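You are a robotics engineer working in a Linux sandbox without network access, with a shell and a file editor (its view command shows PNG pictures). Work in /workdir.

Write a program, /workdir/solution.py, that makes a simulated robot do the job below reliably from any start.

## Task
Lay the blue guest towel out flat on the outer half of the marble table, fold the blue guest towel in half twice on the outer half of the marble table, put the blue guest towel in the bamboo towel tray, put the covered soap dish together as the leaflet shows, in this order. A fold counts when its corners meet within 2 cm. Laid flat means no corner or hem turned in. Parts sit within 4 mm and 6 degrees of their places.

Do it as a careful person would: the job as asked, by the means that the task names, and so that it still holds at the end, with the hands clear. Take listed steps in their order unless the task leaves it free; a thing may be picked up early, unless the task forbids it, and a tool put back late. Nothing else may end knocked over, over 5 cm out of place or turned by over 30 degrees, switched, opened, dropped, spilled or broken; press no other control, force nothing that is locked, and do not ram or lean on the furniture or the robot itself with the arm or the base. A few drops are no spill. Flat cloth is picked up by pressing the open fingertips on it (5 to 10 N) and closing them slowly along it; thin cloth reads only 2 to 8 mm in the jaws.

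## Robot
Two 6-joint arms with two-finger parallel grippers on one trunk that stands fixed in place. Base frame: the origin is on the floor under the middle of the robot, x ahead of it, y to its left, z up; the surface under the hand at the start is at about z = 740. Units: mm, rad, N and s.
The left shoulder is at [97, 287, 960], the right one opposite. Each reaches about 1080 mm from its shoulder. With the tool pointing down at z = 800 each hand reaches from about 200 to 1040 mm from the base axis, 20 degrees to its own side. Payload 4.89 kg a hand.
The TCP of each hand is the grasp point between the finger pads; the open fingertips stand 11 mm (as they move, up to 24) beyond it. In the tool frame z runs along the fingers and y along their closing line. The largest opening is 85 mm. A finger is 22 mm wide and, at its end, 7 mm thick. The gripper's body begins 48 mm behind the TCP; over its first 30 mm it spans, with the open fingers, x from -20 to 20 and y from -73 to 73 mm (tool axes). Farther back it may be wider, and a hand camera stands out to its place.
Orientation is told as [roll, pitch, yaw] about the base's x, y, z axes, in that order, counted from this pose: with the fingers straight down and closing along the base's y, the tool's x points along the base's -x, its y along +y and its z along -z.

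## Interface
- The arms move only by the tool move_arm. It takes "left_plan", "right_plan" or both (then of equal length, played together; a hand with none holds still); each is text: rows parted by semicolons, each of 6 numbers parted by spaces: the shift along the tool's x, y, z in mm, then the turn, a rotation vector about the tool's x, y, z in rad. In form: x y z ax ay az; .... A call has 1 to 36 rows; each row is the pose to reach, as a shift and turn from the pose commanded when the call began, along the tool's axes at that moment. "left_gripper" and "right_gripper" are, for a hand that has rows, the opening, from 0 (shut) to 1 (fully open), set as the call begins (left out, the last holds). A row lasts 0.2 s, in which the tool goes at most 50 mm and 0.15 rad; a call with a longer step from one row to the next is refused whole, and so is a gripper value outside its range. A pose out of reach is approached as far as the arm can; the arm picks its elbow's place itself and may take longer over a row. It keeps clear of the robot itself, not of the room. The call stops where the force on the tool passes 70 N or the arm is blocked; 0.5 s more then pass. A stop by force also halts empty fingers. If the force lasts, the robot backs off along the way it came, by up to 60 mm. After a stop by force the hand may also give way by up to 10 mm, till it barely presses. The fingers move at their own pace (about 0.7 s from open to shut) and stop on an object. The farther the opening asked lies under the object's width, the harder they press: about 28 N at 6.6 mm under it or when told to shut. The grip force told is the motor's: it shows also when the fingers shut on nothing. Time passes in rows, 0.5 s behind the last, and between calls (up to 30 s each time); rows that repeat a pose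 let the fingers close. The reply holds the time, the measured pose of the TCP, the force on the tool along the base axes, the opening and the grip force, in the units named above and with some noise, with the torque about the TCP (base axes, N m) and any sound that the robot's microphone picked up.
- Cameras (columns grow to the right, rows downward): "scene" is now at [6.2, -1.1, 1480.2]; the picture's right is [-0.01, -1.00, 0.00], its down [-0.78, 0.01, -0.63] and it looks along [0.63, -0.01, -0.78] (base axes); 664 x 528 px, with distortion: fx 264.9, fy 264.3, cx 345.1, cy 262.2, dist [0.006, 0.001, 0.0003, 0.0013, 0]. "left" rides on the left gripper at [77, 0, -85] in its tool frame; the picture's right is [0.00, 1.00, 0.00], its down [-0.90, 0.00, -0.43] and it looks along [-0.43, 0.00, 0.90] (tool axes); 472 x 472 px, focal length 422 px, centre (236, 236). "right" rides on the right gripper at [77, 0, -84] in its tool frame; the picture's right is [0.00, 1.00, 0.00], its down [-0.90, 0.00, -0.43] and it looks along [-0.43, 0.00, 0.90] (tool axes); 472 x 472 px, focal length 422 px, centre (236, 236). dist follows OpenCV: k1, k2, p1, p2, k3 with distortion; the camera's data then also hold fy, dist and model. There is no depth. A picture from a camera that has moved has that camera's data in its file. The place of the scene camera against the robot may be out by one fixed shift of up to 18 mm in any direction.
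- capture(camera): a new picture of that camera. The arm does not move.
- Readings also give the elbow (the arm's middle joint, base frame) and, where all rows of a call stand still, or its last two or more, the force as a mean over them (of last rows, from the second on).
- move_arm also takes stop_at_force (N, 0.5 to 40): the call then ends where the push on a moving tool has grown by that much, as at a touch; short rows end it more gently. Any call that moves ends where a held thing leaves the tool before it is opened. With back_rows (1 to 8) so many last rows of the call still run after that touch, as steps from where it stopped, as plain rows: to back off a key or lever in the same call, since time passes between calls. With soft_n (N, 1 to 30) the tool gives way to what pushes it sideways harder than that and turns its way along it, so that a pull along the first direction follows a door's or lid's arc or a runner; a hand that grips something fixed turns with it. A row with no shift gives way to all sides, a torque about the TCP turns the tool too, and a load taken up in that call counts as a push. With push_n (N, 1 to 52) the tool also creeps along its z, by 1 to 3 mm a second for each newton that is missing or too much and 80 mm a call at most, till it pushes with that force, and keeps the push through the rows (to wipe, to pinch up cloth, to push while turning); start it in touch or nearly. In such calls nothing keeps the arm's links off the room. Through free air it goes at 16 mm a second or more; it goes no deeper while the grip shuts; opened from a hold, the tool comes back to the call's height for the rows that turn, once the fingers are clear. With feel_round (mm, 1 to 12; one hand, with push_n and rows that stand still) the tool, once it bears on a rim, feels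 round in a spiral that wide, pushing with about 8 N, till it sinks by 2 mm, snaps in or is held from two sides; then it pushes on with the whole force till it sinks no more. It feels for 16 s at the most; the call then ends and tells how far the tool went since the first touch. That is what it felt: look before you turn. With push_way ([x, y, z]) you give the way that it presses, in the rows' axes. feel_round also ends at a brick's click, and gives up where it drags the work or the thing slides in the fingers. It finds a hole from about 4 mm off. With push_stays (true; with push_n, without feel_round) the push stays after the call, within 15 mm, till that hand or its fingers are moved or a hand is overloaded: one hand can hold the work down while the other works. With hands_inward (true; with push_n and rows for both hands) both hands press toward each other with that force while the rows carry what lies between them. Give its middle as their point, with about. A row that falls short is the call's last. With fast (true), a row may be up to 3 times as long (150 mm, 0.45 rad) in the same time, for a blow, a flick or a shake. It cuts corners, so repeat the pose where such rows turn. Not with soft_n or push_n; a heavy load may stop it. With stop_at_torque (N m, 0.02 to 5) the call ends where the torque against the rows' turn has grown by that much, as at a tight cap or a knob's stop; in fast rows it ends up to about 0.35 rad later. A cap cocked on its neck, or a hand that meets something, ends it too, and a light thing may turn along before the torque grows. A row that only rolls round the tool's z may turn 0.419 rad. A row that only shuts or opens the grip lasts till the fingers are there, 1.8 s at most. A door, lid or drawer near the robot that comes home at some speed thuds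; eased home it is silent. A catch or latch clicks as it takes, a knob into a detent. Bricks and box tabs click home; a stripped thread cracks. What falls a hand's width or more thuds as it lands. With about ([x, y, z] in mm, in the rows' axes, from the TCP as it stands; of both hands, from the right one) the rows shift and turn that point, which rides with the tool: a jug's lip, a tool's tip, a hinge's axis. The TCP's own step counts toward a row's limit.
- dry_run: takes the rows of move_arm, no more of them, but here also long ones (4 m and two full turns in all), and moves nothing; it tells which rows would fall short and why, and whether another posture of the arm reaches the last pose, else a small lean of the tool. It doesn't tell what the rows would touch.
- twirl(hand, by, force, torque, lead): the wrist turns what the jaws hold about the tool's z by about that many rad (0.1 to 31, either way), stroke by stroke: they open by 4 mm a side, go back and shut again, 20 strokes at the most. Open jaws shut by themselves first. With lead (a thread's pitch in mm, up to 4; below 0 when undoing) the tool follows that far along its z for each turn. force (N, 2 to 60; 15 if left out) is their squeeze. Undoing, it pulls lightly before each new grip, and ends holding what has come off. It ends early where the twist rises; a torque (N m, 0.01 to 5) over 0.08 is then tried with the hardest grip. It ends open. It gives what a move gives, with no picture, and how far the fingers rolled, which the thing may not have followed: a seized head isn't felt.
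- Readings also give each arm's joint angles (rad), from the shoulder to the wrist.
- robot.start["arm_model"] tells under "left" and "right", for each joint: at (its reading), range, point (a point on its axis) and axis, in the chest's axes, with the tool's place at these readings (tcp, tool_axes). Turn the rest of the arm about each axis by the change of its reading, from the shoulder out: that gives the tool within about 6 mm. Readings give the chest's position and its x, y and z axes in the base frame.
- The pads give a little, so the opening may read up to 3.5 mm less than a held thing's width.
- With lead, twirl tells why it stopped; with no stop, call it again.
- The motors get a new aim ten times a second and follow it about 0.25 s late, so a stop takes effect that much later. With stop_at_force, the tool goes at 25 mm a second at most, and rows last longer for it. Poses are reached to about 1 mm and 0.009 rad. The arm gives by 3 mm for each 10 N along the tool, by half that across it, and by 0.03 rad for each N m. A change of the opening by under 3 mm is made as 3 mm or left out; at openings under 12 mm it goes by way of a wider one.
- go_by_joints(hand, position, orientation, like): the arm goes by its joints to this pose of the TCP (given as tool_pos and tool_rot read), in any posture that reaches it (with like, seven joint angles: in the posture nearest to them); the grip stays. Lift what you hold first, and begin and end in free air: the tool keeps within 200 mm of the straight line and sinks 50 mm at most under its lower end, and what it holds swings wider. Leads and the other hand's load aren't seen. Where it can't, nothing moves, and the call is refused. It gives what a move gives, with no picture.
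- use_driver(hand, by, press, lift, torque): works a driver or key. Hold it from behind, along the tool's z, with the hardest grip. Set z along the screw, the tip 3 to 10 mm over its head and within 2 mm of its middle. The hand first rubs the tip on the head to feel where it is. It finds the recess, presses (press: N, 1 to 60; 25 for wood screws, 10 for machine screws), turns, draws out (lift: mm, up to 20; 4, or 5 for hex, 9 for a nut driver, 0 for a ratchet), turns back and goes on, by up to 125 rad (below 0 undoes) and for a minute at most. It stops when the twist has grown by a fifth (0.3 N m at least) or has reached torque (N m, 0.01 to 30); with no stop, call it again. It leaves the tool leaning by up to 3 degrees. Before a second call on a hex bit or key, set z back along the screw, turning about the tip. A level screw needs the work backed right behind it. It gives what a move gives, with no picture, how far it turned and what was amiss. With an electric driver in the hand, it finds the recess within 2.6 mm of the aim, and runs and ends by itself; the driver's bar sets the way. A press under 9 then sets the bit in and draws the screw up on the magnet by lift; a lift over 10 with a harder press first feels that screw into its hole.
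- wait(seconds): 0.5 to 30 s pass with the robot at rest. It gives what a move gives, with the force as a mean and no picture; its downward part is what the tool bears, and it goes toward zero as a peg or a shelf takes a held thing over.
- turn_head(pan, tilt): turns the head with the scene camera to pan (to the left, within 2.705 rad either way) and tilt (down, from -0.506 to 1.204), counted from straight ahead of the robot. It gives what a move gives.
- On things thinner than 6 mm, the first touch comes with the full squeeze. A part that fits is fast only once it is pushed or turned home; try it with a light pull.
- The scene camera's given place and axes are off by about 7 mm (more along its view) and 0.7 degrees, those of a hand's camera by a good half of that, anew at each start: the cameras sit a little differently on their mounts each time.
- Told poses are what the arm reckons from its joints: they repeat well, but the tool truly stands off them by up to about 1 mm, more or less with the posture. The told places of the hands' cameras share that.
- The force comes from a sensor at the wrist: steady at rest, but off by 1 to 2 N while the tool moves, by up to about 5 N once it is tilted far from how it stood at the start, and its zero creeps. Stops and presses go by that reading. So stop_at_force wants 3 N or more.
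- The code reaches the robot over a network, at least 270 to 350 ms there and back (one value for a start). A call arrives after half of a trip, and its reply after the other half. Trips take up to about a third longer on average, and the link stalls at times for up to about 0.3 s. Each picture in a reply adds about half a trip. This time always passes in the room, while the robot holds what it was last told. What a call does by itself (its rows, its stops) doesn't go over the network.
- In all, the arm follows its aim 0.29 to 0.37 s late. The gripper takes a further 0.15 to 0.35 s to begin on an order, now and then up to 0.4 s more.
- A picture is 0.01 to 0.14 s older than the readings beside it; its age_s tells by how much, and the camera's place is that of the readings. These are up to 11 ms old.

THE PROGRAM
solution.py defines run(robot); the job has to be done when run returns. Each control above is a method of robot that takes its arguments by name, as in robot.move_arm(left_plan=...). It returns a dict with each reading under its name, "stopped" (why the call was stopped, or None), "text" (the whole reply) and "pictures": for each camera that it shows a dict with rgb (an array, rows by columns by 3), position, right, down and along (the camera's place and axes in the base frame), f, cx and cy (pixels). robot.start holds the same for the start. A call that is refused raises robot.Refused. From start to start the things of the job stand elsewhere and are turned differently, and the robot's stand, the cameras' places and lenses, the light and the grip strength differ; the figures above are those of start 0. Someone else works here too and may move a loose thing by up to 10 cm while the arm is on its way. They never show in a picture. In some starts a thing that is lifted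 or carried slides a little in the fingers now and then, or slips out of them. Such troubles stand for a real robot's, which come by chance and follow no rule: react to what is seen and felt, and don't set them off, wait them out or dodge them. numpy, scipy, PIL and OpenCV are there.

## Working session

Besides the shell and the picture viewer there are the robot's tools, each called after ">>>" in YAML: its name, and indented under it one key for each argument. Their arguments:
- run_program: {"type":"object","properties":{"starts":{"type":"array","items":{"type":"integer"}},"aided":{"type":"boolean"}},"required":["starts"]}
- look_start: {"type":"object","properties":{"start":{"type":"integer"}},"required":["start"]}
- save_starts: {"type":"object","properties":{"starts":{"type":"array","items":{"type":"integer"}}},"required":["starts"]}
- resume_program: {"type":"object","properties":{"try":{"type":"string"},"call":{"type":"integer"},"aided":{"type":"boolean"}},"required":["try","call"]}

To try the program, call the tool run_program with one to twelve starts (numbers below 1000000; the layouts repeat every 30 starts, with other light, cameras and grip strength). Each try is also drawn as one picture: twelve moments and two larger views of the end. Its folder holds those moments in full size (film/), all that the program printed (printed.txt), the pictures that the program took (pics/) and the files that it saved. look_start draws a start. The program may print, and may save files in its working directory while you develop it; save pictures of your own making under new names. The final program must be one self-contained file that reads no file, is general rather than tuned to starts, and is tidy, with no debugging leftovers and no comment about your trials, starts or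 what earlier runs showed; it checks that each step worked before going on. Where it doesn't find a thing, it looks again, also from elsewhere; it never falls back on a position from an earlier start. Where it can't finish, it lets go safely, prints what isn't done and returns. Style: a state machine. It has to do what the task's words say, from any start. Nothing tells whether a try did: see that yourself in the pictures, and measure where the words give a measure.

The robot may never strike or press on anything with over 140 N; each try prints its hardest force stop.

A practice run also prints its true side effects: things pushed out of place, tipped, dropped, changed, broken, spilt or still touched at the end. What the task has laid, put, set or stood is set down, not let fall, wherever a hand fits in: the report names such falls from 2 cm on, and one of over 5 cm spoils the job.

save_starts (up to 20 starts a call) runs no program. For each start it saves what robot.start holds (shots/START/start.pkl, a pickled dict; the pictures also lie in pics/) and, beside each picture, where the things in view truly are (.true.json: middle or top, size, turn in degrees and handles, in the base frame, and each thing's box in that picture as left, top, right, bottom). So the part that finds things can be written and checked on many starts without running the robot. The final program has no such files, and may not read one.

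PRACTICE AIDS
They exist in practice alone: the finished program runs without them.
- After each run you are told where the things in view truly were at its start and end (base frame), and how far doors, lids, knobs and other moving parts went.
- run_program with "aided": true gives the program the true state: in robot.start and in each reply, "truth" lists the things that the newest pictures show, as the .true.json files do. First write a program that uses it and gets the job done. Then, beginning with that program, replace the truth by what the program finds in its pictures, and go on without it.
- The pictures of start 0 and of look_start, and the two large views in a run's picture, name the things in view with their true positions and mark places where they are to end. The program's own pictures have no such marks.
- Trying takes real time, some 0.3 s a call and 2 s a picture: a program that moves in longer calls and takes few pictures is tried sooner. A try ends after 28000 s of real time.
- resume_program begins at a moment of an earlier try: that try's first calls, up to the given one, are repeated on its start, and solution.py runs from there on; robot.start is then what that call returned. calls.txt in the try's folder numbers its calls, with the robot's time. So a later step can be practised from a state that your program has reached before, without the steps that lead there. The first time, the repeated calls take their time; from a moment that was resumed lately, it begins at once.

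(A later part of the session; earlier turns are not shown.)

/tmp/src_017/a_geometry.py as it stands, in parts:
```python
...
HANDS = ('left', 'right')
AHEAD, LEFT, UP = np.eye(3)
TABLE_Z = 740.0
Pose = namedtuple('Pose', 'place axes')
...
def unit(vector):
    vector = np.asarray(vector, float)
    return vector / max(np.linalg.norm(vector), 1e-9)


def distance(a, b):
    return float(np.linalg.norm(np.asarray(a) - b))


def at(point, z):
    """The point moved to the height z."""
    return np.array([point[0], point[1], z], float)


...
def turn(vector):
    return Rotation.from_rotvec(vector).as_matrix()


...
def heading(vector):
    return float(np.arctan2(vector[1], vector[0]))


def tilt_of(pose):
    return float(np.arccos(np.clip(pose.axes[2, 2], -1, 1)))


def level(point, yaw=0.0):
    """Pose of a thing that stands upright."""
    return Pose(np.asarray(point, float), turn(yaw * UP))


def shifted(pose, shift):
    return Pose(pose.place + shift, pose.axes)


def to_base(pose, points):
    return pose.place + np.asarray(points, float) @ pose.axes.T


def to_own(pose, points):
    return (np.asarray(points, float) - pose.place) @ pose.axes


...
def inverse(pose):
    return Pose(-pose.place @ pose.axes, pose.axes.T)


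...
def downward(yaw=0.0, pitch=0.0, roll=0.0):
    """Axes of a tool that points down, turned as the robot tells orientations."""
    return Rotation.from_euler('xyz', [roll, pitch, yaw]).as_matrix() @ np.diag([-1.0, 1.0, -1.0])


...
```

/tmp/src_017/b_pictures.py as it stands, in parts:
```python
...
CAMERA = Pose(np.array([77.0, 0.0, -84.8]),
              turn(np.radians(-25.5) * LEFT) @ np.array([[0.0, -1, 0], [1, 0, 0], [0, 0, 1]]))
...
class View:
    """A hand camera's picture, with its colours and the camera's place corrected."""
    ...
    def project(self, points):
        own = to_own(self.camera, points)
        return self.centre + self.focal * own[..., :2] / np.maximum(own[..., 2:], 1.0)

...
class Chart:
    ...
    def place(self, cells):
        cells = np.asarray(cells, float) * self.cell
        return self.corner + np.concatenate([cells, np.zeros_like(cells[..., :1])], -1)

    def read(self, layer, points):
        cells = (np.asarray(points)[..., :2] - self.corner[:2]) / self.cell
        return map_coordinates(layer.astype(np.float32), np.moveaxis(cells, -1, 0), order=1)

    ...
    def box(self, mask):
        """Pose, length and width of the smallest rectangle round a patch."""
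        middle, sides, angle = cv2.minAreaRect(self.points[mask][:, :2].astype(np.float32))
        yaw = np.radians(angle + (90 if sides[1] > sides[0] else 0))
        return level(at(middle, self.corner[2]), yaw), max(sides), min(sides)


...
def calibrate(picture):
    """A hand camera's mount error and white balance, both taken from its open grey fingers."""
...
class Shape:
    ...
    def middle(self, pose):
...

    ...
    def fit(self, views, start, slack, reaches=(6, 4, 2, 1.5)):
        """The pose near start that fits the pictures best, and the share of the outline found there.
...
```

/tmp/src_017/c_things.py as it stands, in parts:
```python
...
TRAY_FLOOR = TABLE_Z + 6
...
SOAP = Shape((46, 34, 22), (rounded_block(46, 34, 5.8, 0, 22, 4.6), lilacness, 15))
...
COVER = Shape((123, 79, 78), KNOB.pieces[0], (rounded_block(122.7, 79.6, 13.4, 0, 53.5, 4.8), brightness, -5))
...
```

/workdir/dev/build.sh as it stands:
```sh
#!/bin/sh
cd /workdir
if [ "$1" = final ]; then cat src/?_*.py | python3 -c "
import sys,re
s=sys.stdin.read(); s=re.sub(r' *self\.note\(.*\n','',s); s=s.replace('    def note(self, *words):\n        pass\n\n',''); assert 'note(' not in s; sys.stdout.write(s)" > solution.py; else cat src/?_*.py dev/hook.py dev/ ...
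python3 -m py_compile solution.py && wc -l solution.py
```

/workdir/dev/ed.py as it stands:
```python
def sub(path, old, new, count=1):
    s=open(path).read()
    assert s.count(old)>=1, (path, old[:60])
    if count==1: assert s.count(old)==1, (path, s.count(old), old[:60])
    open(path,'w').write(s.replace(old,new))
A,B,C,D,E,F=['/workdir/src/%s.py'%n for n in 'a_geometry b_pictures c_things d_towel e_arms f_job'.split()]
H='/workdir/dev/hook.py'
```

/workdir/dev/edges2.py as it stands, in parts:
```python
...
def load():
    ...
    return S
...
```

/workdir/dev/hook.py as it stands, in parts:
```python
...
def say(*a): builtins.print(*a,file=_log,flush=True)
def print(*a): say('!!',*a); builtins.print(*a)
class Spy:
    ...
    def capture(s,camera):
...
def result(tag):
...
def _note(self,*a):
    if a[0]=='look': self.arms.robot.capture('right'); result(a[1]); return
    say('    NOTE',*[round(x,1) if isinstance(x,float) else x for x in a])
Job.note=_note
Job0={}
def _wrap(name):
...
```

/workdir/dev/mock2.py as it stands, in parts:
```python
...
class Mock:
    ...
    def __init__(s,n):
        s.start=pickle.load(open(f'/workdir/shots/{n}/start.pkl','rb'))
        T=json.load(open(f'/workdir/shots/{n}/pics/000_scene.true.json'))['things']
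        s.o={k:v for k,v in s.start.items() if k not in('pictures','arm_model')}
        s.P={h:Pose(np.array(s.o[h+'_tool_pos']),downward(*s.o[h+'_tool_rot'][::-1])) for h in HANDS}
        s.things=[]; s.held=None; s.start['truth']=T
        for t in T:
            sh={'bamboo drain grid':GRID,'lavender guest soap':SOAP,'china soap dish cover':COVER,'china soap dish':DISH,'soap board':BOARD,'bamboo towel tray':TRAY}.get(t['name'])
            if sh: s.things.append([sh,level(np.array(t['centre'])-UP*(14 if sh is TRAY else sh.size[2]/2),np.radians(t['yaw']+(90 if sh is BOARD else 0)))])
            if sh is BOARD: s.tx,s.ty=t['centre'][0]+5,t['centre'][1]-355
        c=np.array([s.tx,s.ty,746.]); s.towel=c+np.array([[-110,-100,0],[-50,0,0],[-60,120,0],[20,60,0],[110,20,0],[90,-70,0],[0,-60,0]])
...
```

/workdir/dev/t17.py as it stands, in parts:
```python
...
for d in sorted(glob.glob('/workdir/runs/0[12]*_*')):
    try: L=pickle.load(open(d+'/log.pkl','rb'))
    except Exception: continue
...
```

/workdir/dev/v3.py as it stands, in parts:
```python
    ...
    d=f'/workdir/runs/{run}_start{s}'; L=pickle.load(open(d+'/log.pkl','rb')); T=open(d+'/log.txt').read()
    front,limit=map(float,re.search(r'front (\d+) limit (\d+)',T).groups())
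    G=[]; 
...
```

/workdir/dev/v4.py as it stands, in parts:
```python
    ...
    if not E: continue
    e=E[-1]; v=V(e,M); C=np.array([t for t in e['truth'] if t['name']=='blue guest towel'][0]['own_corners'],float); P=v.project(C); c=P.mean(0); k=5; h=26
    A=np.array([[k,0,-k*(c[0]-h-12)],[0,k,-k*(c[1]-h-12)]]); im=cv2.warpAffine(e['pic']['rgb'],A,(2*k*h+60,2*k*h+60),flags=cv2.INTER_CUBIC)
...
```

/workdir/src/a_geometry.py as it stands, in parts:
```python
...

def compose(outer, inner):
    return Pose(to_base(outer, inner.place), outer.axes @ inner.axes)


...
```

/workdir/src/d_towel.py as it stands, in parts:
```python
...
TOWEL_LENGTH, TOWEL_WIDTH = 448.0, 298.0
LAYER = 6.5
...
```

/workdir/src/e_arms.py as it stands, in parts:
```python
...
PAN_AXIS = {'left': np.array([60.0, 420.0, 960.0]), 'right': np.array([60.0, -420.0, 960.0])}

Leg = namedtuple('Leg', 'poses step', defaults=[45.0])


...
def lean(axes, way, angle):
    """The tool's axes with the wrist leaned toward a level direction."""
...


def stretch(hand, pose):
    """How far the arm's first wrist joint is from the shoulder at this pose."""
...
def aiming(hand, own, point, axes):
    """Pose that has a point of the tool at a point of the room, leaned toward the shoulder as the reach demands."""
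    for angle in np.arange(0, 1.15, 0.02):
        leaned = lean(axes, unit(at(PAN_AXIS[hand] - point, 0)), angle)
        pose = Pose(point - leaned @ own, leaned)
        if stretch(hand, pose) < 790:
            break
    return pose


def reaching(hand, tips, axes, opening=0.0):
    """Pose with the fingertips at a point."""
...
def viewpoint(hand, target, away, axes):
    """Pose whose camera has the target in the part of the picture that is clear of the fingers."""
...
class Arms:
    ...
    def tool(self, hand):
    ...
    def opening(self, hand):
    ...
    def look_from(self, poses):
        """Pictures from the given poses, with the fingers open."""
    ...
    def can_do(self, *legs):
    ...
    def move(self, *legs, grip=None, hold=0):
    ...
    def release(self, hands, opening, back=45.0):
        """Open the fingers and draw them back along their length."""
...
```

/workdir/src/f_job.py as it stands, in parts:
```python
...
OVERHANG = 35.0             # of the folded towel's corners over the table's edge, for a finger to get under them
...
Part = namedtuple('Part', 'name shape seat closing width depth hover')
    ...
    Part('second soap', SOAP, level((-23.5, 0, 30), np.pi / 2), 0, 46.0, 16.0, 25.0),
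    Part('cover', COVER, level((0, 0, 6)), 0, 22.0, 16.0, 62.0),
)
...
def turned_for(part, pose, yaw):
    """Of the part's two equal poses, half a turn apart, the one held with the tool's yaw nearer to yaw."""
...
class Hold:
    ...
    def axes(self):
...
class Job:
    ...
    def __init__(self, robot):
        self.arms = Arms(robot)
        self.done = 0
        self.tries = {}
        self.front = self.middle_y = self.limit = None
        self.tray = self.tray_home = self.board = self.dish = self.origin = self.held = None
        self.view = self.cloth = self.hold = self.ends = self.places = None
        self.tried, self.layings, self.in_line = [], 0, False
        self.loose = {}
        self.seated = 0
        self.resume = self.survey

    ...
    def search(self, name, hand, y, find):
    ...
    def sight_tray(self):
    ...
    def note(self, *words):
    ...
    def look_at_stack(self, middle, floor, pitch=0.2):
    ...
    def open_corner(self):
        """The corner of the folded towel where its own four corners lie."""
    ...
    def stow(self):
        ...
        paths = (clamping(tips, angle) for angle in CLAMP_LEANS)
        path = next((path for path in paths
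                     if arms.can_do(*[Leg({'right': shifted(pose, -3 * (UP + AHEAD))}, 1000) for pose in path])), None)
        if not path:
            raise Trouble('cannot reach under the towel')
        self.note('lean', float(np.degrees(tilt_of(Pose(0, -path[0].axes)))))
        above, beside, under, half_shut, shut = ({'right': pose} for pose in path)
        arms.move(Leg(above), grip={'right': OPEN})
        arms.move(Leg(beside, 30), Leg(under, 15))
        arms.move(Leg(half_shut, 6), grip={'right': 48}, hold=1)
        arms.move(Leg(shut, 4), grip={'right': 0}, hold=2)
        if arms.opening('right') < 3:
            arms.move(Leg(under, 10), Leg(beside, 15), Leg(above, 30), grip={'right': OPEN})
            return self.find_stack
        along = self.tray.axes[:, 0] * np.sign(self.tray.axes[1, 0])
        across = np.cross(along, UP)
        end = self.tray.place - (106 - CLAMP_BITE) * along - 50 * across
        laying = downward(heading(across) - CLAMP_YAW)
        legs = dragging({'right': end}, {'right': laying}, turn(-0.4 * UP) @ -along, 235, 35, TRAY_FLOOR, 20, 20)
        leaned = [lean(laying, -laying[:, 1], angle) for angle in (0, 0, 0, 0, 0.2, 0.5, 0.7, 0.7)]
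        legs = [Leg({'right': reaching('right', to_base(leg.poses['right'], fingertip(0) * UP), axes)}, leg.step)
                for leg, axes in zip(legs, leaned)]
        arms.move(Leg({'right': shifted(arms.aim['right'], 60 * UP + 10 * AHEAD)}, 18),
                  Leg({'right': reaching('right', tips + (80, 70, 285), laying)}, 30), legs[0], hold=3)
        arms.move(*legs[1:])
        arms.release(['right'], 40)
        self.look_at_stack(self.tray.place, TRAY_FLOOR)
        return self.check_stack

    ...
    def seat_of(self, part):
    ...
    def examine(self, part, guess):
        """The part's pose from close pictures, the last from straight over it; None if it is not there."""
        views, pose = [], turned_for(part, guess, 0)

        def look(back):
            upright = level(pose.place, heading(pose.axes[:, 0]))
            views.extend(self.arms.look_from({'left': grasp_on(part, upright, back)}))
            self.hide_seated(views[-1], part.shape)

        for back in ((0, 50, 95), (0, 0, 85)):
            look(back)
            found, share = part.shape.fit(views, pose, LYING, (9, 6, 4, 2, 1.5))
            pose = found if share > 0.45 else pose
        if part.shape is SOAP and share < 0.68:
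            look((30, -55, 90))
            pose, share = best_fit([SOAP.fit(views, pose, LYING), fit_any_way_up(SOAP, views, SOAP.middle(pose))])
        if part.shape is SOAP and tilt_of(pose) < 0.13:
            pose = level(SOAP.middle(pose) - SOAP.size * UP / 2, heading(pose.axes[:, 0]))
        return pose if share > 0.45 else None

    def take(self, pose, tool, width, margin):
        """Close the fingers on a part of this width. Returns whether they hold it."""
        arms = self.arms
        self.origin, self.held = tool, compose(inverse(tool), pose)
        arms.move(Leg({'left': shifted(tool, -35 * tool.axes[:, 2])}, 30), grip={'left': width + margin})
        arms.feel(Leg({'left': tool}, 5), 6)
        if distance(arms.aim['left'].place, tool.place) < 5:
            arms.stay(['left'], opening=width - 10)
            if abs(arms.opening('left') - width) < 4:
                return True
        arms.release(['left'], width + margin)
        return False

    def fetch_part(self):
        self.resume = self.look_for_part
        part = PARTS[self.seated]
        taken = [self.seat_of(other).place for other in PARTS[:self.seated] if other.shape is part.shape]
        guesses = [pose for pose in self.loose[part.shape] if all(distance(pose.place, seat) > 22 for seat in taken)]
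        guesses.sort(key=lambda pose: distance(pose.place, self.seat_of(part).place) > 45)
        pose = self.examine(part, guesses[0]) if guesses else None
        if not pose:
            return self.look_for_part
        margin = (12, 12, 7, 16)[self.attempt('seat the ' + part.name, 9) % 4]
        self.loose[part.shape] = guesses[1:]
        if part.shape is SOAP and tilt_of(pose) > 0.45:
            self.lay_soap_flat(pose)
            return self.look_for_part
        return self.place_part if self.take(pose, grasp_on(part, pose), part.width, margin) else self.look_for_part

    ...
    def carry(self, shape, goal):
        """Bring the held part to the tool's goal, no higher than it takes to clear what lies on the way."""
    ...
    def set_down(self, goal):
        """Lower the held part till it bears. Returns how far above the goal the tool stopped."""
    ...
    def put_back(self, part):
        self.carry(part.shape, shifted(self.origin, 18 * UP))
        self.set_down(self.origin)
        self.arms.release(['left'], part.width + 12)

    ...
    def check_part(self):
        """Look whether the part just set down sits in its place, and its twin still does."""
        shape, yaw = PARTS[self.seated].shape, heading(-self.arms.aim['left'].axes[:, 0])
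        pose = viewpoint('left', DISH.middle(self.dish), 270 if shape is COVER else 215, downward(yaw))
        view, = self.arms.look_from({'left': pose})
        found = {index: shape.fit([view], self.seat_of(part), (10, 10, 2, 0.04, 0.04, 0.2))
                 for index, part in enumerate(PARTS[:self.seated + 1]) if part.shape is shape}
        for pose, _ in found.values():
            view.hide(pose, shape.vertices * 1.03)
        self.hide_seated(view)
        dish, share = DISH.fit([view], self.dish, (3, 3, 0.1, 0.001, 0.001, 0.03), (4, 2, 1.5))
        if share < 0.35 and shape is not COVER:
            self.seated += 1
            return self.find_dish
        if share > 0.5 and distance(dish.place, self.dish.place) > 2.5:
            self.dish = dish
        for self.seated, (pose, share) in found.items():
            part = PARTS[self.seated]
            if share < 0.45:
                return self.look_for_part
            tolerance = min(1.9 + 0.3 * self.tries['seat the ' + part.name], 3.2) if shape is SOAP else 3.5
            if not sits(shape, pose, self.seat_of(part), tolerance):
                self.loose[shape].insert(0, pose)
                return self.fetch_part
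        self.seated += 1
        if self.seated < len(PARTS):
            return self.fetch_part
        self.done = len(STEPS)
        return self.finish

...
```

```bash
cd /workdir && cp -r src dev/src_021 && python3 - <<'EOF'
import sys; sys.path.insert(0,'/workdir/dev')
from ed import *
sub(E,'''    """Pose that has a point of the tool at a point of the room, leaned toward the shoulder as the reach demands."""
    for angle in np.arange(0, 1.15, 0.02):
        leaned = lean(axes, unit(at(PAN_AXIS[hand] - point, 0)), angle)
        pose = Pose(point - leaned @ own, leaned)
        if stretch(hand, pose) < 790:
            break
    return pose
''','''    """Pose that has a point of the tool at a point of the room, leaned no more than the arm's reach demands."""
    least, most = REACH
    way = unit(at(PAN_AXIS[hand] - point, 0)) * np.sign(stretch(hand, Pose(point - axes @ own, axes)) - least)
    for angle in np.arange(0, 1.15, 0.02):
        leaned = lean(axes, way, angle)
        pose = Pose(point - leaned @ own, leaned)
        if least < stretch(hand, pose) < most:
            break
    return pose
''')
sub(E,'''
Leg = namedtuple''','''REACH = (168.0, 790.0)      # the range of an arm's stretch

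Leg = namedtuple''')
sub(F,"Part('cover', COVER, level((0, 0, 6)), 0","Part('cover', COVER, level((0, 0, 7.5)), 0")
sub(F,'''            pose = level(SOAP.middle(pose) - SOAP.size * UP / 2, heading(pose.axes[:, 0]))
        return pose if share > 0.45 else None
''','''            pose = righted(pose, SOAP.size[2] / 2)
        if part.shape is COVER:
            pose = righted(pose, COVER.size[2] - 5)
        return pose if share > 0.45 else None
''')
sub(A,'''def compose(outer, inner):''','''def righted(pose, height):
    """The thing stood upright about the point of its axis at this height."""
    return level(to_base(pose, height * UP) - height * UP, heading(pose.axes[:, 0]))


def compose(outer, inner):''')
sub(F,'''        found = {index: shape.fit([view], self.seat_of(part), (10, 10, 2, 0.04, 0.04, 0.2))
''','''        tilt = 0.002 if shape is COVER else 0.04
        found = {index: shape.fit([view], self.seat_of(part), (10, 10, 2, tilt, tilt, 0.2))
''')
sub(F,'''        self.origin, self.held = tool, compose(inverse(tool), pose)
''','''        self.held = compose(inverse(tool), pose)
''')
sub(F,'''        self.loose[part.shape] = guesses[1:]
''','''        self.loose[part.shape] = guesses[1:]
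        if part.name not in self.origins or distance(pose.place[:2], self.dish.place[:2]) > 60:
            self.origins[part.name] = pose
''')
sub(F,'''        self.carry(part.shape, shifted(self.origin, 18 * UP))
        self.set_down(self.origin)
''','''        """Return the held part to where it last lay off the dish."""
        yaw = heading(-self.arms.aim['left'].axes[:, 0])
        goal = compose(turned_for(part, self.origins[part.name], yaw), inverse(self.held))
        self.carry(part.shape, shifted(goal, 18 * UP))
        self.set_down(goal)
''')
sub(F,"self.dish = self.origin = self.held = None","self.dish = self.held = None")
sub(F,"        self.loose = {}\n","        self.loose, self.origins = {}, {}\n")
EOF
cd dev && python3 - <<'EOF'
from lib import *
for x in (317,330,345,360,380):
    for y in (400,450,550):
        p=reaching('left',np.array([x,y,752.]),downward(),46); print(x,y,'%.0f %.2f'%(stretch('left',p),tilt_of(Pose(0,-p.axes))),end=' | ')
    print()
for y in (-300,-200,-100,60):
    p=reaching('right',np.array([298+25,y,752.]),downward(),46); print(y,'%.0f %.2f'%(stretch('right',p),tilt_of(Pose(0,-p.axes))),end=' | ')
print()
for y in (-400,-300,-200):
  for z in (900,1060,1250):
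    p=Pose(np.array([298+70,y,z]),downward()); print(y,z,'%.0f'%stretch('right',p),end=' | ')
EOF
grep -n "RESULT\|NOTE\|^[a-z]" ../runs/021_start44/log.txt | head -70
```

```text
317 400 170 0.12 | 317 450 171 0.12 | 317 550 171 0.02 | 
330 400 171 0.08 | 330 450 172 0.08 | 330 550 177 0.00 | 
345 400 168 0.02 | 345 450 169 0.02 | 345 550 191 0.00 | 
360 400 178 0.00 | 360 450 179 0.00 | 360 550 206 0.00 | 
380 400 199 0.00 | 380 450 200 0.00 | 380 550 225 0.00 | 
-300 172 0.02 | -200 223 0.00 | -100 297 0.00 | 60 434 0.00 | 
-400 900 255 | -400 1060 386 | -400 1250 561 | -300 900 272 | -300 1060 397 | -300 1250 569 | -200 900 312 | -200 1060 426 | -200 1250 590 | 1:survey (call 0)
4:find_surroundings (call 3)
7:make_room (call 6)
14:make_room (call 13)
17:inspect_towel (call 16)
20:take_corners (call 19)
21:    NOTE true [5, 2]
26:lay_out (call 25)
29:    NOTE half 119.8 [3.6, 2.3]
33:inspect_towel (call 30)
39:fold_lengthwise (call 35)
41:    NOTE corners [(array([707. , 331.9, 746.5]), array([421.7, 323.8, 746.5])), (array([ 733.4, -114.5,  746.5]), array([ 439.2, -121.4,  746.5]))]
48:    NOTE left S0 [429.9 321.3 746.5] 161.8 28.5 28.5
49:    NOTE right S0 [ 459.1 -126.4  746.5] 158.9 31.3 31.3
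52:    NOTE left S1 [430.5 320.8 746.5] 144.0
53:    NOTE right S1 [ 458.5 -127.1  746.5] 146.5
55:    NOTE end [array([466.2, 294.8, 758. ]), array([ 489.5, -120.3,  756.4])]
58:check_strip (call 51)
61:    NOTE left strip [425.4 320.9 749.8] 7.5 143.9
62:    NOTE right strip [ 451.1 -138.3  749.8] 3.8 142.2
63:    NOTE striplength 459.9 2.9
64:RESULT F1 left [ -3 -15  10] right [  2 -14  13] base [430 317 743] [ 450 -123  743]
65:fold_across (call 54)
74:    NOTE left S0 [ 448.6 -112.5  749.8] 253.0 36.8 51.0
77:    NOTE left S1 [ 449.1 -113.2  749.8] 193.0
79:    NOTE end [array([505.9, -57.8, 768.4])]
86:RESULT F2 [  1 -13   6] [  1 -15  12] [ 4  1 19] base [ 449 -105  743] spread 16
88:check_stack (call 71)
90:slide_to_edge (call 73)
98:    NOTE edge 398.7 [363.1  61.2 753. ]
99:RESULT slide_to_edge [-15 -13  18] [-17 -15  24] [-17   1  31] base [379  76 711] spread 23
100:stow (call 80)
101:    NOTE lean 48.7
112:RESULT stow [  3 -26   4] [  8 -32   8] [  4 -16  18] base [ 464 -441  749] spread 33
115:check_stack (call 90)
116:inspect_towel (call 90)
120:shake_out (call 96)
126:    NOTE pinched [ 493.2 -449.   746.5] 34.0 4.0 3.2
127:lay_in_line (call 101)
134:inspect_towel (call 107)
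139:take_corners (call 111)
140:    NOTE true [99, 1]
145:lay_out (call 117)
149:    NOTE half 221.5 [6.8, 2.9]
153:inspect_towel (call 123)
158:take_corners (call 127)
159:    NOTE true [2, 0]
165:lay_out (call 134)
168:    NOTE half 122.4 [4.0, 3.6]
172:inspect_towel (call 139)
178:fold_lengthwise (call 144)
180:    NOTE corners [(array([724.4, 290.5, 746.5]), array([431. , 291.6, 746.5])), (array([ 705.5, -157.3,  746.5]), array([ 418.4, -151.5,  746.5]))]
187:    NOTE left S0 [448.6 294.3 746.5] 148.2 47.2 47.2
188:    NOTE right S0 [ 433.1 -152.6  746.5] 156.5 33.5 33.5
191:    NOTE left S1 [448.5 293.5 746.5] 144.6
192:    NOTE right S1 [ 432.  -153.   746.5] 147.9
194:    NOTE end [array([500.5, 265.2, 758.1]), array([ 465.5, -149.4,  756.1])]
197:check_strip (call 160)
200:    NOTE left strip [443.8 293.8 749.8] 6.2 145.3
201:    NOTE right strip [ 427.3 -164.7  749.8] 5.3 141.9
202:    NOTE striplength 458.8 2.5
203:RESULT F1 left [ -6 -15   9] right [ -2 -10  14] base [448 291 743] [ 430 -152  743]
204:fold_across (call 163)
214:    NOTE left S0 [ 427.4 -140.2  749.8] 253.2 36.8 51.0
217:    NOTE left S1 [ 427.6 -139.4  749.8] 192.0
219:    NOTE end [array([489.8, -89. , 768.4])]
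226:RESULT F2 [ -2 -11   3] [  2 -13  11] [ 5  2 24] base [ 428 -128  743] spread 15
228:check_stack (call 181)
230:slide_to_edge (call 183)
238:    NOTE edge 398.8 [367.8  57.3 753. ]
```

```bash
cd /workdir && sed -n 72,100p runs/021_start44/calls.txt | cut -c1-150; cat dev/ids.py | cut -c1-300 | head -20; sed -n 86,116p runs/021_start44/log.txt; grep -h "RESULT slide" runs/021_*/log.txt runs/015_*/log.txt; cat dev/x10.py | head -40; nproc
```

```text
72 138.3 s capture
73 141.8 s move_arm
74 142.2 s capture
75 146.0 s move_arm
76 147.6 s move_arm
77 149.3 s move_arm
78 153.7 s move_arm
79 155.2 s move_arm
80 157.2 s move_arm
81 157.5 s capture
82 158.1 s dry_run
83 160.6 s move_arm
84 163.0 s move_arm
85 165.0 s move_arm
86 167.2 s move_arm
87 173.3 s move_arm
88 179.1 s move_arm
89 180.9 s move_arm
90 182.6 s move_arm
91 185.0 s move_arm
92 185.3 s capture
93 188.6 s move_arm
94 189.0 s capture
95 189.5 s capture
96 192.6 s move_arm
97 192.9 s capture
98 193.4 s capture
99 197.9 s move_arm
100 200.7 s move_arm
IDS=[(0, [611.0, -11.0]), (1, [704.0, 136.0]), (2, [543.0, 25.0]), (3, [493.0, 239.0]), (4, [607.0, 2.0]), (5, [536.0, 144.0]), (6, [628.0, 132.0]), (7, [593.0, 151.0]), (8, [642.0, 87.0]), (9, [691.0, 61.0]), (10, [487.0, 90.0]), (11, [548.0, 130.0]), (12, [613.0, 166.0]), (13, [639.0, 171.0]), (14
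def which(robot):
    c=[t for t in robot.start['truth'] if t['name']=='blue guest towel'][0]['centre']
    return min(IDS,key=lambda r:distance(r[1],c[:2]))[0]
RESULT F2 [  1 -13   6] [  1 -15  12] [ 4  1 19] base [ 449 -105  743] spread 16
    stack 232.8 153.9 True
check_stack (call 71)
   72 141.8 10 r [ 507.2 -388.6 1040. ] F[0 1 0] g0 w85.1  
slide_to_edge (call 73)
   74 146.0 13 r [504.8  14.5 778.8] F[0 0 0] g0 w85.1  
   75 147.6  3 r [504.7  14.2 773.5] F[0 0 0] g0 w85.1 push_n 
   76 149.3  3 r [504.6  14.3 768. ] F[0 0 2] g0 w85.1 push_n 
   77 153.7 17 r [423.3 191.  764.4] F[ 1 -1  5] g2 w86.0 push_n 
   78 155.2  2 r [423.3 191.3 838.5] F[ 0  0 -1] g0 w85.1  
   79 157.2  5 r [491.7 140.  974.9] F[0 0 0] g0 w85.1  
      towel [[364, 63, 729], [379, 76, 711], [362, 77, 742], [362, 61, 735]] 0.26
    NOTE edge 398.7 [363.1  61.2 753. ]
RESULT slide_to_edge [-15 -13  18] [-17 -15  24] [-17   1  31] base [379  76 711] spread 23
stow (call 80)
    NOTE lean 48.7
   81 160.6  7 r [377.   58.7 849.3] F[ 1 -1  3] g0 w85.1  
   82 163.0  7 r [380.2 114.3 749.5] F[ 1 -1  3] g0 w85.1  
   83 165.0  5 r [379.2  94.5 761.6] F[ 1 -1  3] g0 w48.1  
   84 167.2  6 r [378.1  81.6 765.8] F[0 0 4] g39 w10.8  
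   85 173.3 25 r [ 590.6 -172.6 1045. ] F[0 0 0] g39 w10.4  
   86 179.1 24 r [ 490.6 -438.   783.9] F[0 0 4] g40 w10.8  
   87 180.9  1 r [ 490.6 -438.   783.9] F[ 0 -1  3] g0 w39.6  
   88 182.6  3 r [ 489.4 -467.8  817.7] F[ 1 -1  2] g0 w39.6  
   89 185.0  7 r [ 571.7 -348.2  986.4] F[0 0 0] g0 w85.1  
      towel [[467, -467, 753], [464, -441, 749], [468, -457, 767], [472, -473, 757]] 0.26
RESULT stow [  3 -26   4] [  8 -32   8] [  4 -16  18] base [ 464 -441  749] spread 33
    stack 219.0 158.0 True
    in tray [-15.5  -1.7  18.9]
check_stack (call 90)
inspect_towel (call 90)
RESULT slide_to_edge [ -8 -14  11] [ -7 -15  18] [-7 -1 27] base [422  77 719] spread 17
RESULT slide_to_edge [  1 -14   4] [ -1 -16  14] [ 5 -1 33] base [268  77 725] spread 16
RESULT slide_to_edge [-7 -2 13] [ 5 -3 22] [-4 13 38] base [368  41 723] spread 18
RESULT slide_to_edge [ -8 -12  16] [ -5 -11  25] [-3 10 45] base [324  72 721] spread 23
RESULT slide_to_edge [ -5 -11   7] [-13  -8   9] [-8  4 20] base [374  68 730] spread 15
RESULT slide_to_edge [ -5 -13   7] [-11 -14  11] [-15   0  17] base [374  74 727] spread 18
RESULT slide_to_edge [-15 -13  18] [-17 -15  24] [-17   1  31] base [379  76 711] spread 23
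RESULT slide_to_edge [ -9 -12  11] [ -8 -13  23] [-8  1 32] base [376  71 722] spread 15
RESULT slide_to_edge [ -8 -14  13] [  0 -17  21] [-2 -6 30] base [470  77 721] spread 17
RESULT slide_to_edge [ -7 -14   9] [ -1 -17  17] [-1 -4 24] base [371  75 727] spread 17
RESULT slide_to_edge [ -7 -14  10] [ -7 -12  17] [-5 -4 28] base [422  31 719] spread 16
RESULT slide_to_edge [ -9 -14  10] [ -9 -11  17] [-10   2  41] base [425  75 715] spread 17
RESULT slide_to_edge [-10 -14  11] [-11 -13  17] [-8 -1 30] base [376  71 722] spread 17
RESULT slide_to_edge [-7 -9  8] [ -7 -12  14] [-9  3 19] base [375  -3 733] spread 15
RESULT slide_to_edge [-8 -8  8] [-11 -10  13] [-10   6  19] base [428 -21 737] spread 16
RESULT slide_to_edge [-7 -8  7] [ -9 -11  14] [-11   7  20] base [279  66 739] spread 18
RESULT slide_to_edge [-7 -7  7] [-7 -9 13] [-7  7 20] base [374  39 734] spread 16
RESULT slide_to_edge [-9 -9  4] [-12 -16   9] [-12   0  15] base [379  46 737] spread 20
RESULT slide_to_edge [-11  -6   5] [-14  -9  10] [-10   9  17] base [382  37 740] spread 18
RESULT slide_to_edge [-9 -9  5] [ -7 -20   9] [-6 -4 19] base [330  66 737] spread 21
RESULT slide_to_edge [-9  0  4] [-14  -9  14] [-11   8  18] base [283 109 741] spread 17
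RESULT slide_to_edge [-5 -8  6] [-11 -21   8] [-12  -5  16] base [ 477 -131  735] spread 24
RESULT slide_to_edge [-2 -7  4] [ -3 -37   3] [ -7 -24  15] base [276 136 734] spread 37
RESULT slide_to_edge [ -9 -12   4] [ -7 -15  10] [-9  2 16] base [375  42 738] spread 17
RESULT slide_to_edge [ -8 -11  12] [-14  65  52] [-7 83 40] base [320  70 726] spread 94
RESULT slide_to_edge [-13 -11  10] [-28  69  58] [-16  88  50] base [323  78 709] spread 99
RESULT slide_to_edge [  0 -11   8] [-12  70  38] [-8 89 24] base [342  75 743] spread 100
RESULT slide_to_edge [ -9 -10  10] [-23  76  50] [-10  99  39] base [321  80 714] spread 109
RESULT slide_to_edge [  1 -11   8] [-14  71  38] [-9 96 24] base [341  76 743] spread 107
# force one redo: after the strip (1), the stack (2) or the stowing (3); stop at the next finished stack
VAR={2:1,5:2,6:3,8:1,9:2,11:3}
def SETUP(job,robot):
    job.id=which(robot); job.force=VAR.get(job.id,2); job.forced=False; say('start',job.id,job.force)
def ROUTE(job,name,out):
    if name=='stow' and job.cloth: say('    in tray',to_own(job.tray,job.cloth.box.place))
    if job.arms.readings['t']>650: return None
    if not job.forced and out=={1:job.fold_across,2:job.slide_to_edge,3:job.return_tray}[job.force]:
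        job.forced=True; say('FORCED'); return job.inspect_towel
    if job.forced and out==job.slide_to_edge: return None
    return out
2
```

```bash
cd /workdir && cat > dev/mkres.py <<'EOF'
"""table of resume points: after F2 (tag F2) or after the strip check (tag F1)"""
import sys,re,glob,pickle
tab={}; 
for d in sorted(sum([glob.glob(f'/workdir/runs/{r}_*') for r in sys.argv[1].split(',')],[])):
    T=open(d+'/log.txt').read(); calls=[l.split() for l in open(d+'/calls.txt') if l[0].isdigit()]
    L=pickle.load(open(d+'/log.pkl','rb'))
    front,limit=map(float,re.search(r'front (\d+) limit (\d+)',T).groups())
    for tag,state in (('F2','slide_to_edge'),('F1','fold_across'),('end','return_tray')):
      for m in list(re.finditer(r'^%s \(call (\d+)\)'%state,T,re.M)):
        prev=re.findall(r'^([a-z_]+) \(call',T[:m.start()],re.M)[-1]
        if prev==state: continue
        moves=re.findall(r'^ +(\d+) +([\d.]+) +\d+ [lr] ',T[:m.start()],re.M)
        n,t=moves[-2 if tag=='F2' else -1]
        c=[c for c in calls if c[3]=='move_arm' and abs(float(c[1])-float(t))<.06][0]
        tray=[x for e in L if e['n']<=int(m.group(1)) for x in e['truth'] or [] if x['name']=='bamboo towel tray'][-1]
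        tow=[x for e in L if e['n']<=int(m.group(1)) for x in e['truth'] or [] if x['name']=='blue guest towel'][-1]
        name=d.split('/')[-1]
        print(tag,name,c[0],t,end=' | ')
        tab['%.1f'%float(t)]=(name,tag,front,limit,tray['centre'][:2],tray['yaw'],tow['own_corners'],tow['centre'])
    print()
open('/workdir/dev/restab.py','w').write('RES='+repr(tab)+'\n')
EOF
python3 dev/mkres.py 021
cat > dev/res.py <<'EOF'
def SETUP(job,robot):
    t=robot.start['t']; k=min(RES,key=lambda k:abs(float(k)-t)+1e-3*distance(RES[k][7][:2],robot.start['right_tool_pos'][:2]))
    name,tag,job.front,job.limit,xy,yaw,C,mid=RES[k]; say('start',name,tag,VARIANT,k,t)
    job.middle_y=job.limit-45-TOWEL_LENGTH/2; job.tray=job.tray_home=level((*xy,TABLE_Z),np.radians(yaw%180))
    job.tries['fold the towel in half again']=1
    for h in HANDS: job.arms.grip[h]=job.arms.opening(h)
    C=np.array(C); TRUTH['C']=C.tolist(); TRUTH['k']=list(np.argsort(-C[:,2]))
    def first():
        if tag=='F2':
            result('F2'); job.look_at_stack(np.array(mid),TABLE_Z); job.sight_tray(); return job.slide_to_edge
        if tag=='end':
            job.look_at_stack(np.array(mid),TRAY_FLOOR); result('stow'); return AT_END(job)
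        if tag=='F1':
            lo=np.argsort(C[:,1]); R,Lf=sorted(lo[:2],key=lambda i:C[i,2]),sorted(lo[2:],key=lambda i:C[i,2]); TRUTH['k']=[Lf[0],Lf[1],R[1],R[0]]
            along=unit(at(C[Lf[0]]-C[R[0]],0)); job.places={h:at(C[c[0]],TABLE_Z+LAYER)-95*np.cross(UP,along) for h,c in (('left',Lf),('right',R))}
            return job.check_strip
    job.survey=first
def AT_END(job): return None
def ROUTE(job,name,out):
    if name=='stow':
        if job.cloth: say('    in tray',to_own(job.tray,job.cloth.box.place))
        return AT_END(job)
    return out
EOF
python3 - <<'EOF'
import sys; sys.path.insert(0,'/workdir/dev')
from ed import *
sub(F,'''        arms.move(Leg(beside, 30), Leg(under, 15))
''','''        arms.move(Leg(beside, 30), Leg(under, 15))
        self.note('look', 'under')
''')
sub(F,'''        if arms.opening('right') < 3:
            arms.move(Leg(under''','''        self.note('look', 'clamped')
        if arms.opening('right') < 3:
            arms.move(Leg(under''')
sub(F,'''        arms.move(*legs[1:])
        arms.release(['right'], 40)
''','''        self.note('look', 'hanging')
        arms.move(*legs[1:])
        self.note('look', 'laid')
        arms.release(['right'], 40)
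''')
sub(H,'''self.arms.robot.capture('right'); result(a[1]); return''','''
        self.arms.robot.capture('right'); result(a[1])
        if 'k' in TRUTH: say('        in tool (base li ui t)',*to_own(self.arms.tool('right'),np.array(TRUTH['C'])[TRUTH['k'][::-1]]).round().astype(int))
        return''')
sub(H,"if a[0]=='look': \n","if a[0]=='look':\n")
EOF
echo "VARIANT='oh29'; OVERHANG=29.0" > dev/var.py; dev/build.sh dev/restab.py dev/res.py dev/var.py
```

```text
F2 021_start31 70 137.7 | F1 021_start31 53 100.0 | end 021_start31 91 184.3 | 
F2 021_start33 377 785.5 | F1 021_start33 53 98.9 | F1 021_start33 270 561.5 | F1 021_start33 359 747.0 | end 021_start33 398 832.1 | 
F2 021_start34 170 343.3 | F1 021_start34 53 97.4 | F1 021_start34 153 305.7 | end 021_start34 192 393.8 | 
F2 021_start37 212 457.0 | F1 021_start37 70 143.9 | F1 021_start37 194 418.1 | end 021_start37 234 506.2 | 
F2 021_start42 70 140.6 | F1 021_start42 53 103.0 | end 021_start42 91 189.3 | 
F2 021_start43 72 151.8 | F1 021_start43 54 111.0 | end 021_start43 94 202.3 | 
F2 021_start44 71 137.9 | F2 021_start44 184 392.5 | F1 021_start44 53 98.3 | F1 021_start44 165 348.7 | end 021_start44 204 439.8 | 
F2 021_start45 70 141.1 | F1 021_start45 53 102.6 | end 021_start45 90 187.7 | 
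F2 021_start46 72 145.1 | F1 021_start46 54 104.9 | end 021_start46 93 194.3 | 
F2 021_start47 71 141.4 | F1 021_start47 54 103.9 | end 021_start47 92 190.6 | 
F2 021_start49 198 418.3 | F1 021_start49 53 103.6 | F1 021_start49 181 377.1 | end 021_start49 219 467.8 | 
F2 021_start51 229 484.9 | F1 021_start51 88 174.0 | F1 021_start51 212 449.0 | end 021_start51 249 529.8 | 
1928 solution.py
```

```bash
cd /workdir && cat > dev/var.py <<'EOF'
VARIANT='oh29'; OVERHANG=29.0
def AT_END(job):
    a=job.arms; c=at(job.open_corner(),TRAY_FLOOR+12)+(8,8,0); a.robot.state='corner'
    for yaw,tilt,away in ((0,0.1,190),(0,0.85,190),(0.8,0.8,190),(1.57,0.85,190),(-1.57,0.95,190),(2.6,0.95,190),(-2.5,0.95,190)):
        axes=turn(yaw*UP)@downward(0,0.445-0.17-tilt)
        p=viewpoint('right',c,away,axes)
        if not a.can_do(Leg({'right':p})): say('cannot',yaw,tilt); continue
        try: a.look_from({'right':p}); say('view',yaw,tilt)
        except Interrupted as e: say('stop',e)
EOF
dev/build.sh dev/restab.py dev/res.py dev/var.py; cd dev; python3 - <<'EOF'
from lib import *
for yaw,tilt,away in ((0,0.1,190),(0,0.85,190),(0.8,0.8,190),(1.57,0.85,190),(-1.57,0.95,190),(2.6,0.95,190),(-2.5,0.95,190)):
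    c=np.array([470,-440,758.]); p=viewpoint('right',c,away,turn(yaw*UP)@downward(0,0.445-0.17-tilt)); cam=compose(p,CAMERA).place
    print(p.place,to_base(p,(0,0,11)),cam-c,np.degrees(np.arccos((cam-c)[2]/away)))
EOF
```

```text
1936 solution.py
[ 511.78 -440.    850.11] [ 509.86 -440.    839.28] [-19.28   0.   189.02] 5.825193269112407
[ 449.48 -440.57  857.03] [ 454.31 -440.51  847.15] [-126.96   -0.78  141.35] 41.93070709324231
[ 450.92 -459.65  855.36] [ 454.76 -455.69  845.84] [-95.11 -97.93 132.15] 45.93223892827009
[ 469.97 -472.22  853.87] [ 469.98 -466.24  844.64] [  -0.11 -142.95  125.16] 48.79702790392415
[ 469.97 -398.37  850.17] [ 469.97 -405.25  841.59] [ -0.12 154.73 110.26] 54.52660585523239
[ 505.67 -461.46  850.17] [ 499.78 -457.92  841.59] [132.59 -79.77 110.26] 54.52660585523239
[ 503.35 -415.09  850.17] [ 497.84 -419.2   841.59] [123.96  92.6  110.26] 54.52660585523239
```

>>> resume_program:
  try: "021_start44"
  call: 71
  aided: true

```text
start 44: the program ran to its end; ended at 213 s after 45 calls; force stops 0; side effects: gs tray was pushed out of place; picture: runs/022_start44/film.png
truly, at the start (base frame, mm): blue guest towel middle [635.0, 183.0, 760.0], its own corners [[717.0, 83.0, 743.0], [610.0, 139.0, 743.0], [480.0, 148.0, 743.0], [682.0, 340.0, 748.0]], 34% lying open; outer half of the marble table top [613.0, 150.0, 740.0], turned 90.0 degrees; tray top [539.0, -262.0, 746.0], turned -89.0 degrees; bamboo drain grid middle [492.0, 596.0, 759.0], turned -156.0 degrees; lavender guest soap middle [460.0, 399.0, 757.0], turned -136.0 degrees; lavender guest soap middle [485.0, 467.0, 759.0], turned 172.0 degrees; china soap dish cover middle [733.0, 505.0, 787.0], turned -90.0 degrees; china soap dish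 middle [620.0, 505.0, 758.0], turned -90.0 degrees; soap board middle [608.0, 505.0, 744.0], turned -90.0 degrees; bamboo towel tray middle [539.0, -262.0, 754.0], turned -89.0 degrees
truly, at the end (base frame, mm): blue guest towel middle [549.0, -358.0, 757.0], its own corners [[477.0, -465.0, 755.0], [472.0, -453.0, 749.0], [474.0, -453.0, 769.0], [477.0, -470.0, 761.0]], 27% lying open; outer half of the marble table top [613.0, 150.0, 740.0], turned 90.0 degrees; tray top [540.0, -348.0, 746.0], turned -89.0 degrees; bamboo drain grid middle [492.0, 596.0, 759.0], turned -156.0 degrees; lavender guest soap middle [460.0, 399.0, 757.0], turned -136.0 degrees; lavender guest soap middle [485.0, 467.0, 759.0], turned 172.0 degrees; china soap dish cover middle [733.0, 505.0, 787.0], turned -90.0 degrees; bamboo towel tray middle [540.0, -348.0, 754.0], turned -89.0 degrees; china soap dish middle [620.0, 505.0, 758.0], turned -90.0 degrees; soap board middle [608.0, 505.0, 744.0], turned -90.0 degrees
Not done: lay the towel out flat
Not done: fold the towel in half
Not done: fold the towel in half again
Not done: put the towel in the tray
Not done: put the soap dish together
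```

>>> resume_program:
  try: "021_start31"
  call: 70
  aided: true

```text
start 31: the program ran to its end; ended at 212 s after 46 calls; force stops 0; side effects: gs tray was pushed out of place; picture: runs/023_start31/film.png
truly, at the start (base frame, mm): blue guest towel middle [704.0, 136.0, 760.0], its own corners [[785.0, 35.0, 744.0], [682.0, 96.0, 743.0], [574.0, 87.0, 779.0], [751.0, 292.0, 747.0]], 32% lying open; outer half of the marble table top [663.0, 150.0, 740.0], turned 90.0 degrees; tray top [595.0, -162.0, 746.0], turned -98.0 degrees; bamboo drain grid middle [553.0, 595.0, 755.0], turned 134.0 degrees; lavender guest soap middle [493.0, 479.0, 759.0], turned -157.0 degrees; lavender guest soap middle [578.0, 455.0, 759.0], turned -93.0 degrees; china soap dish cover middle [783.0, 505.0, 787.0], turned -90.0 degrees; bamboo towel tray middle [595.0, -162.0, 754.0], turned -98.0 degrees; china soap dish middle [670.0, 505.0, 758.0], turned -90.0 degrees; soap board middle [658.0, 505.0, 744.0], turned -90.0 degrees
truly, at the end (base frame, mm): blue guest towel middle [605.0, -331.0, 757.0], its own corners [[515.0, -431.0, 755.0], [518.0, -414.0, 749.0], [518.0, -416.0, 770.0], [519.0, -429.0, 761.0]], 26% lying open; outer half of the marble table top [663.0, 150.0, 740.0], turned 90.0 degrees; tray top [596.0, -321.0, 746.0], turned -98.0 degrees; bamboo drain grid middle [553.0, 595.0, 755.0], turned 134.0 degrees; lavender guest soap middle [493.0, 479.0, 759.0], turned -157.0 degrees; lavender guest soap middle [578.0, 455.0, 759.0], turned -93.0 degrees; china soap dish cover middle [783.0, 505.0, 787.0], turned -90.0 degrees; bamboo towel tray middle [596.0, -321.0, 754.0], turned -98.0 degrees; china soap dish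 middle [670.0, 505.0, 758.0], turned -90.0 degrees; soap board middle [658.0, 505.0, 744.0], turned -90.0 degrees
Not done: lay the towel out flat
Not done: fold the towel in half
Not done: fold the towel in half again
Not done: put the towel in the tray
Not done: put the soap dish together
```

>>> resume_program:
  try: "021_start46"
  call: 72
  aided: true

```text
start 46: the program ran to its end; ended at 212 s after 42 calls; force stops 0; side effects: gs tray was pushed out of place; picture: runs/024_start46/film.png
truly, at the start (base frame, mm): blue guest towel middle [625.0, 141.0, 762.0], its own corners [[729.0, 74.0, 743.0], [616.0, 104.0, 742.0], [534.0, 60.0, 775.0], [640.0, 304.0, 747.0]], 29% lying open; outer half of the marble table top [613.0, 100.0, 740.0], turned 90.0 degrees; tray top [533.0, -215.0, 746.0], turned -89.0 degrees; bamboo drain grid middle [507.0, 540.0, 759.0], turned -150.0 degrees; lavender guest soap middle [449.0, 349.0, 757.0], turned 89.0 degrees; lavender guest soap middle [508.0, 442.0, 759.0], turned -7.0 degrees; china soap dish cover middle [733.0, 455.0, 787.0], turned -90.0 degrees; bamboo towel tray middle [533.0, -215.0, 754.0], turned -89.0 degrees; china soap dish middle [620.0, 455.0, 758.0], turned -90.0 degrees; soap board middle [608.0, 455.0, 744.0], turned -90.0 degrees; soap dish leaflet middle [903.0, 174.0, 873.0], turned -86.0 degrees
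truly, at the end (base frame, mm): blue guest towel middle [546.0, -406.0, 757.0], its own corners [[473.0, -518.0, 754.0], [474.0, -504.0, 749.0], [478.0, -506.0, 767.0], [480.0, -519.0, 760.0]], 26% lying open; outer half of the marble table top [613.0, 100.0, 740.0], turned 90.0 degrees; tray top [534.0, -395.0, 746.0], turned -88.0 degrees; bamboo drain grid middle [507.0, 540.0, 759.0], turned -150.0 degrees; lavender guest soap middle [449.0, 349.0, 757.0], turned 89.0 degrees; lavender guest soap middle [508.0, 442.0, 759.0], turned -7.0 degrees; china soap dish cover middle [733.0, 455.0, 787.0], turned -90.0 degrees; bamboo towel tray middle [534.0, -395.0, 754.0], turned -88.0 degrees; china soap dish middle [620.0, 455.0, 758.0], turned -90.0 degrees; soap board middle [608.0, 455.0, 744.0], turned -90.0 degrees
Not done: lay the towel out flat
Not done: fold the towel in half
Not done: fold the towel in half again
Not done: put the towel in the tray
Not done: put the soap dish together
```

```bash
cd /workdir; ls -t runs | head -4; for d in $(ls -td runs/* | head -3); do echo == $d; grep -E "^start|RESULT|in tool|cannot|stop|stack|tray|Error" $d/log.txt | sed 's/ \+/ /g; s/\[ /[/g'; done
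```

```text
024_start46
023_start31
022_start44
021_start33
== runs/024_start46
start 021_start46 F2 oh29 145.1 145.1
RESULT F2 [-4. -14. 5.] [3. -16. 11.] [6. -4. 17.] base [418. -115. 743.] spread 16
RESULT slide_to_edge [-5 -14 9] [0 -16 16] [2 -4 23] base [373 74 733] spread 16
RESULT under [-5 -14 9] [0 -16 16] [2 -4 24] base [373 74 733] spread 16
 in tool (base li ui t) [5 -36 -16] [9 -39 -33] [4 -35 -39] [3 -21 -35]
RESULT clamped [-4 -14 13] [3 -17 18] [2 -8 16] base [371 76 763] spread 17
 in tool (base li ui t) [7 -4 1] [10 -4 -18] [3 -2 -23] [5 3 -15]
RESULT hanging [-3 0 21] [4 2 25] [2 7 15] base [578 -221 1045] spread 9
 in tool (base li ui t) [6 -3 1] [9 -3 -20] [2 -1 -24] [4 4 -14]
RESULT laid [-3 -13 15] [5 -14 21] [2 -6 17] base [480 -487 783] spread 15
 in tool (base li ui t) [6 -3 2] [9 -4 -18] [1 0 -23] [4 3 -15]
RESULT stow [-1 -14 5] [6 -15 11] [4 -2 18] base [474 -504 749] spread 16
 stack 226.7 149.1 True
 in tray [-10.8 -14.7 18.9]
cannot -1.57 0.95
cannot 2.6 0.95
cannot -2.5 0.95
!! Not done: put the towel in the tray
== runs/023_start31
start 021_start31 F2 oh29 137.7 137.7
RESULT F2 [-2. -13. 8.] [2. -15. 13.] [5. -1. 21.] base [458. -33. 743.] spread 15
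RESULT slide_to_edge [-6 -14 11] [-4 -15 18] [-3 -1 26] base [423 76 729] spread 16
RESULT under [-6 -14 11] [-4 -16 18] [-4 -2 27] base [423 77 729] spread 16
 in tool (base li ui t) [7 -39 -13] [12 -41 -31] [10 -37 -37] [11 -21 -33]
RESULT clamped [-3 -15 14] [-1 -18 20] [0 -10 18] base [419 83 759] spread 18
 in tool (base li ui t) [11 -4 7] [13 -3 -14] [11 -1 -20] [11 3 -13]
RESULT hanging [-3 1 21] [1 2 24] [2 6 16] base [666 -155 1040] spread 7
 in tool (base li ui t) [11 -3 6] [14 -2 -15] [10 -1 -18] [10 4 -10]
RESULT laid [-6 -13 16] [-2 -15 21] [-1 -7 18] base [526 -398 779] spread 15
 in tool (base li ui t) [11 -3 7] [14 -3 -15] [10 -1 -19] [10 3 -12]
RESULT stow [-3 -17 6] [1 -15 12] [0 -2 21] base [518 -414 749] spread 17
 stack 230.1 149.1 True
 in tray [-9.7 -12.2 18.9]
cannot 2.6 0.95
!! Not done: put the towel in the tray
== runs/022_start44
start 021_start44 F2 oh29 137.9 137.9
RESULT F2 [1. -13. 6.] [1. -15. 12.] [4. 1. 19.] base [449. -105. 743.] spread 16
RESULT slide_to_edge [-6 -13 13] [-7 -16 18] [-6 1 26] base [372 76 723] spread 17
RESULT under [-6 -15 12] [-9 -22 19] [-8 -7 31] base [373 85 722] spread 24
 in tool (base li ui t) [7 -39 -3] [12 -40 -22] [15 -40 -32] [15 -21 -29]
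RESULT clamped [-6 -19 18] [-9 -23 25] [-8 -12 21] base [372 86 756] spread 25
 in tool (base li ui t) [8 -4 11] [13 -3 -15] [16 0 -23] [15 4 -12]
RESULT hanging [-4 1 27] [-6 4 34] [-6 7 21] base [585 -175 1033] spread 9
 in tool (base li ui t) [8 -3 11] [12 -2 -16] [14 1 -23] [15 3 -10]
RESULT laid [-6 -15 21] [-8 -18 28] [-8 -8 22] base [487 -434 773] spread 20
 in tool (base li ui t) [7 -4 11] [13 -2 -15] [14 0 -22] [15 4 -11]
RESULT stow [5 -12 6] [5 -17 12] [2 0 20] base [472 -453 749] spread 18
 stack 229.8 153.0 True
 in tray [-10.9 -10.9 18.9]
cannot 2.6 0.95
!! Not done: put the towel in the tray
```

```bash
cd /workdir/dev && cat > v6.py <<'EOF'
from lib import *
ims=[]
for run in sys.argv[1].split(','):
    d=glob.glob(f'/workdir/runs/{run}_*')[0]; L=pickle.load(open(d+'/log.pkl','rb'))
    c=max([calibrate(e['pic']) for e in L if e['cam']=='right' and e['width']>84][:3],key=lambda c:c.share)
    row=[]
    for e in [e for e in L if e['tag']=='corner']:
        v=View(e['pic'],c,e['width']); C=np.array([t for t in e['truth'] if 'blue' in t['name']][0]['own_corners'])
        k=2; im=cv2.resize((255*(np.clip(e['pic']['rgb']*c.gains,0,255)/255)**.7).astype(np.uint8),None,fx=k,fy=k,interpolation=cv2.INTER_CUBIC)
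        P=(v.project(C)+.5)*k
        if len(sys.argv)>2:
          for p in P: cv2.circle(im,tuple(np.rint(p).astype(int)),2,(255,0,0),-1)
        m=np.clip(P.mean(0).astype(int),140,472*k-140); row.append(im[m[1]-140:m[1]+140,m[0]-140:m[0]+140])
    row+=[np.zeros_like(row[0])]*(6-len(row)); ims.append(np.hstack(row[:6]))
cv2.imwrite('a.png',np.vstack(ims)[...,::-1])
EOF
python3 v6.py 022,023,024 1
```

```text
(no output)
```

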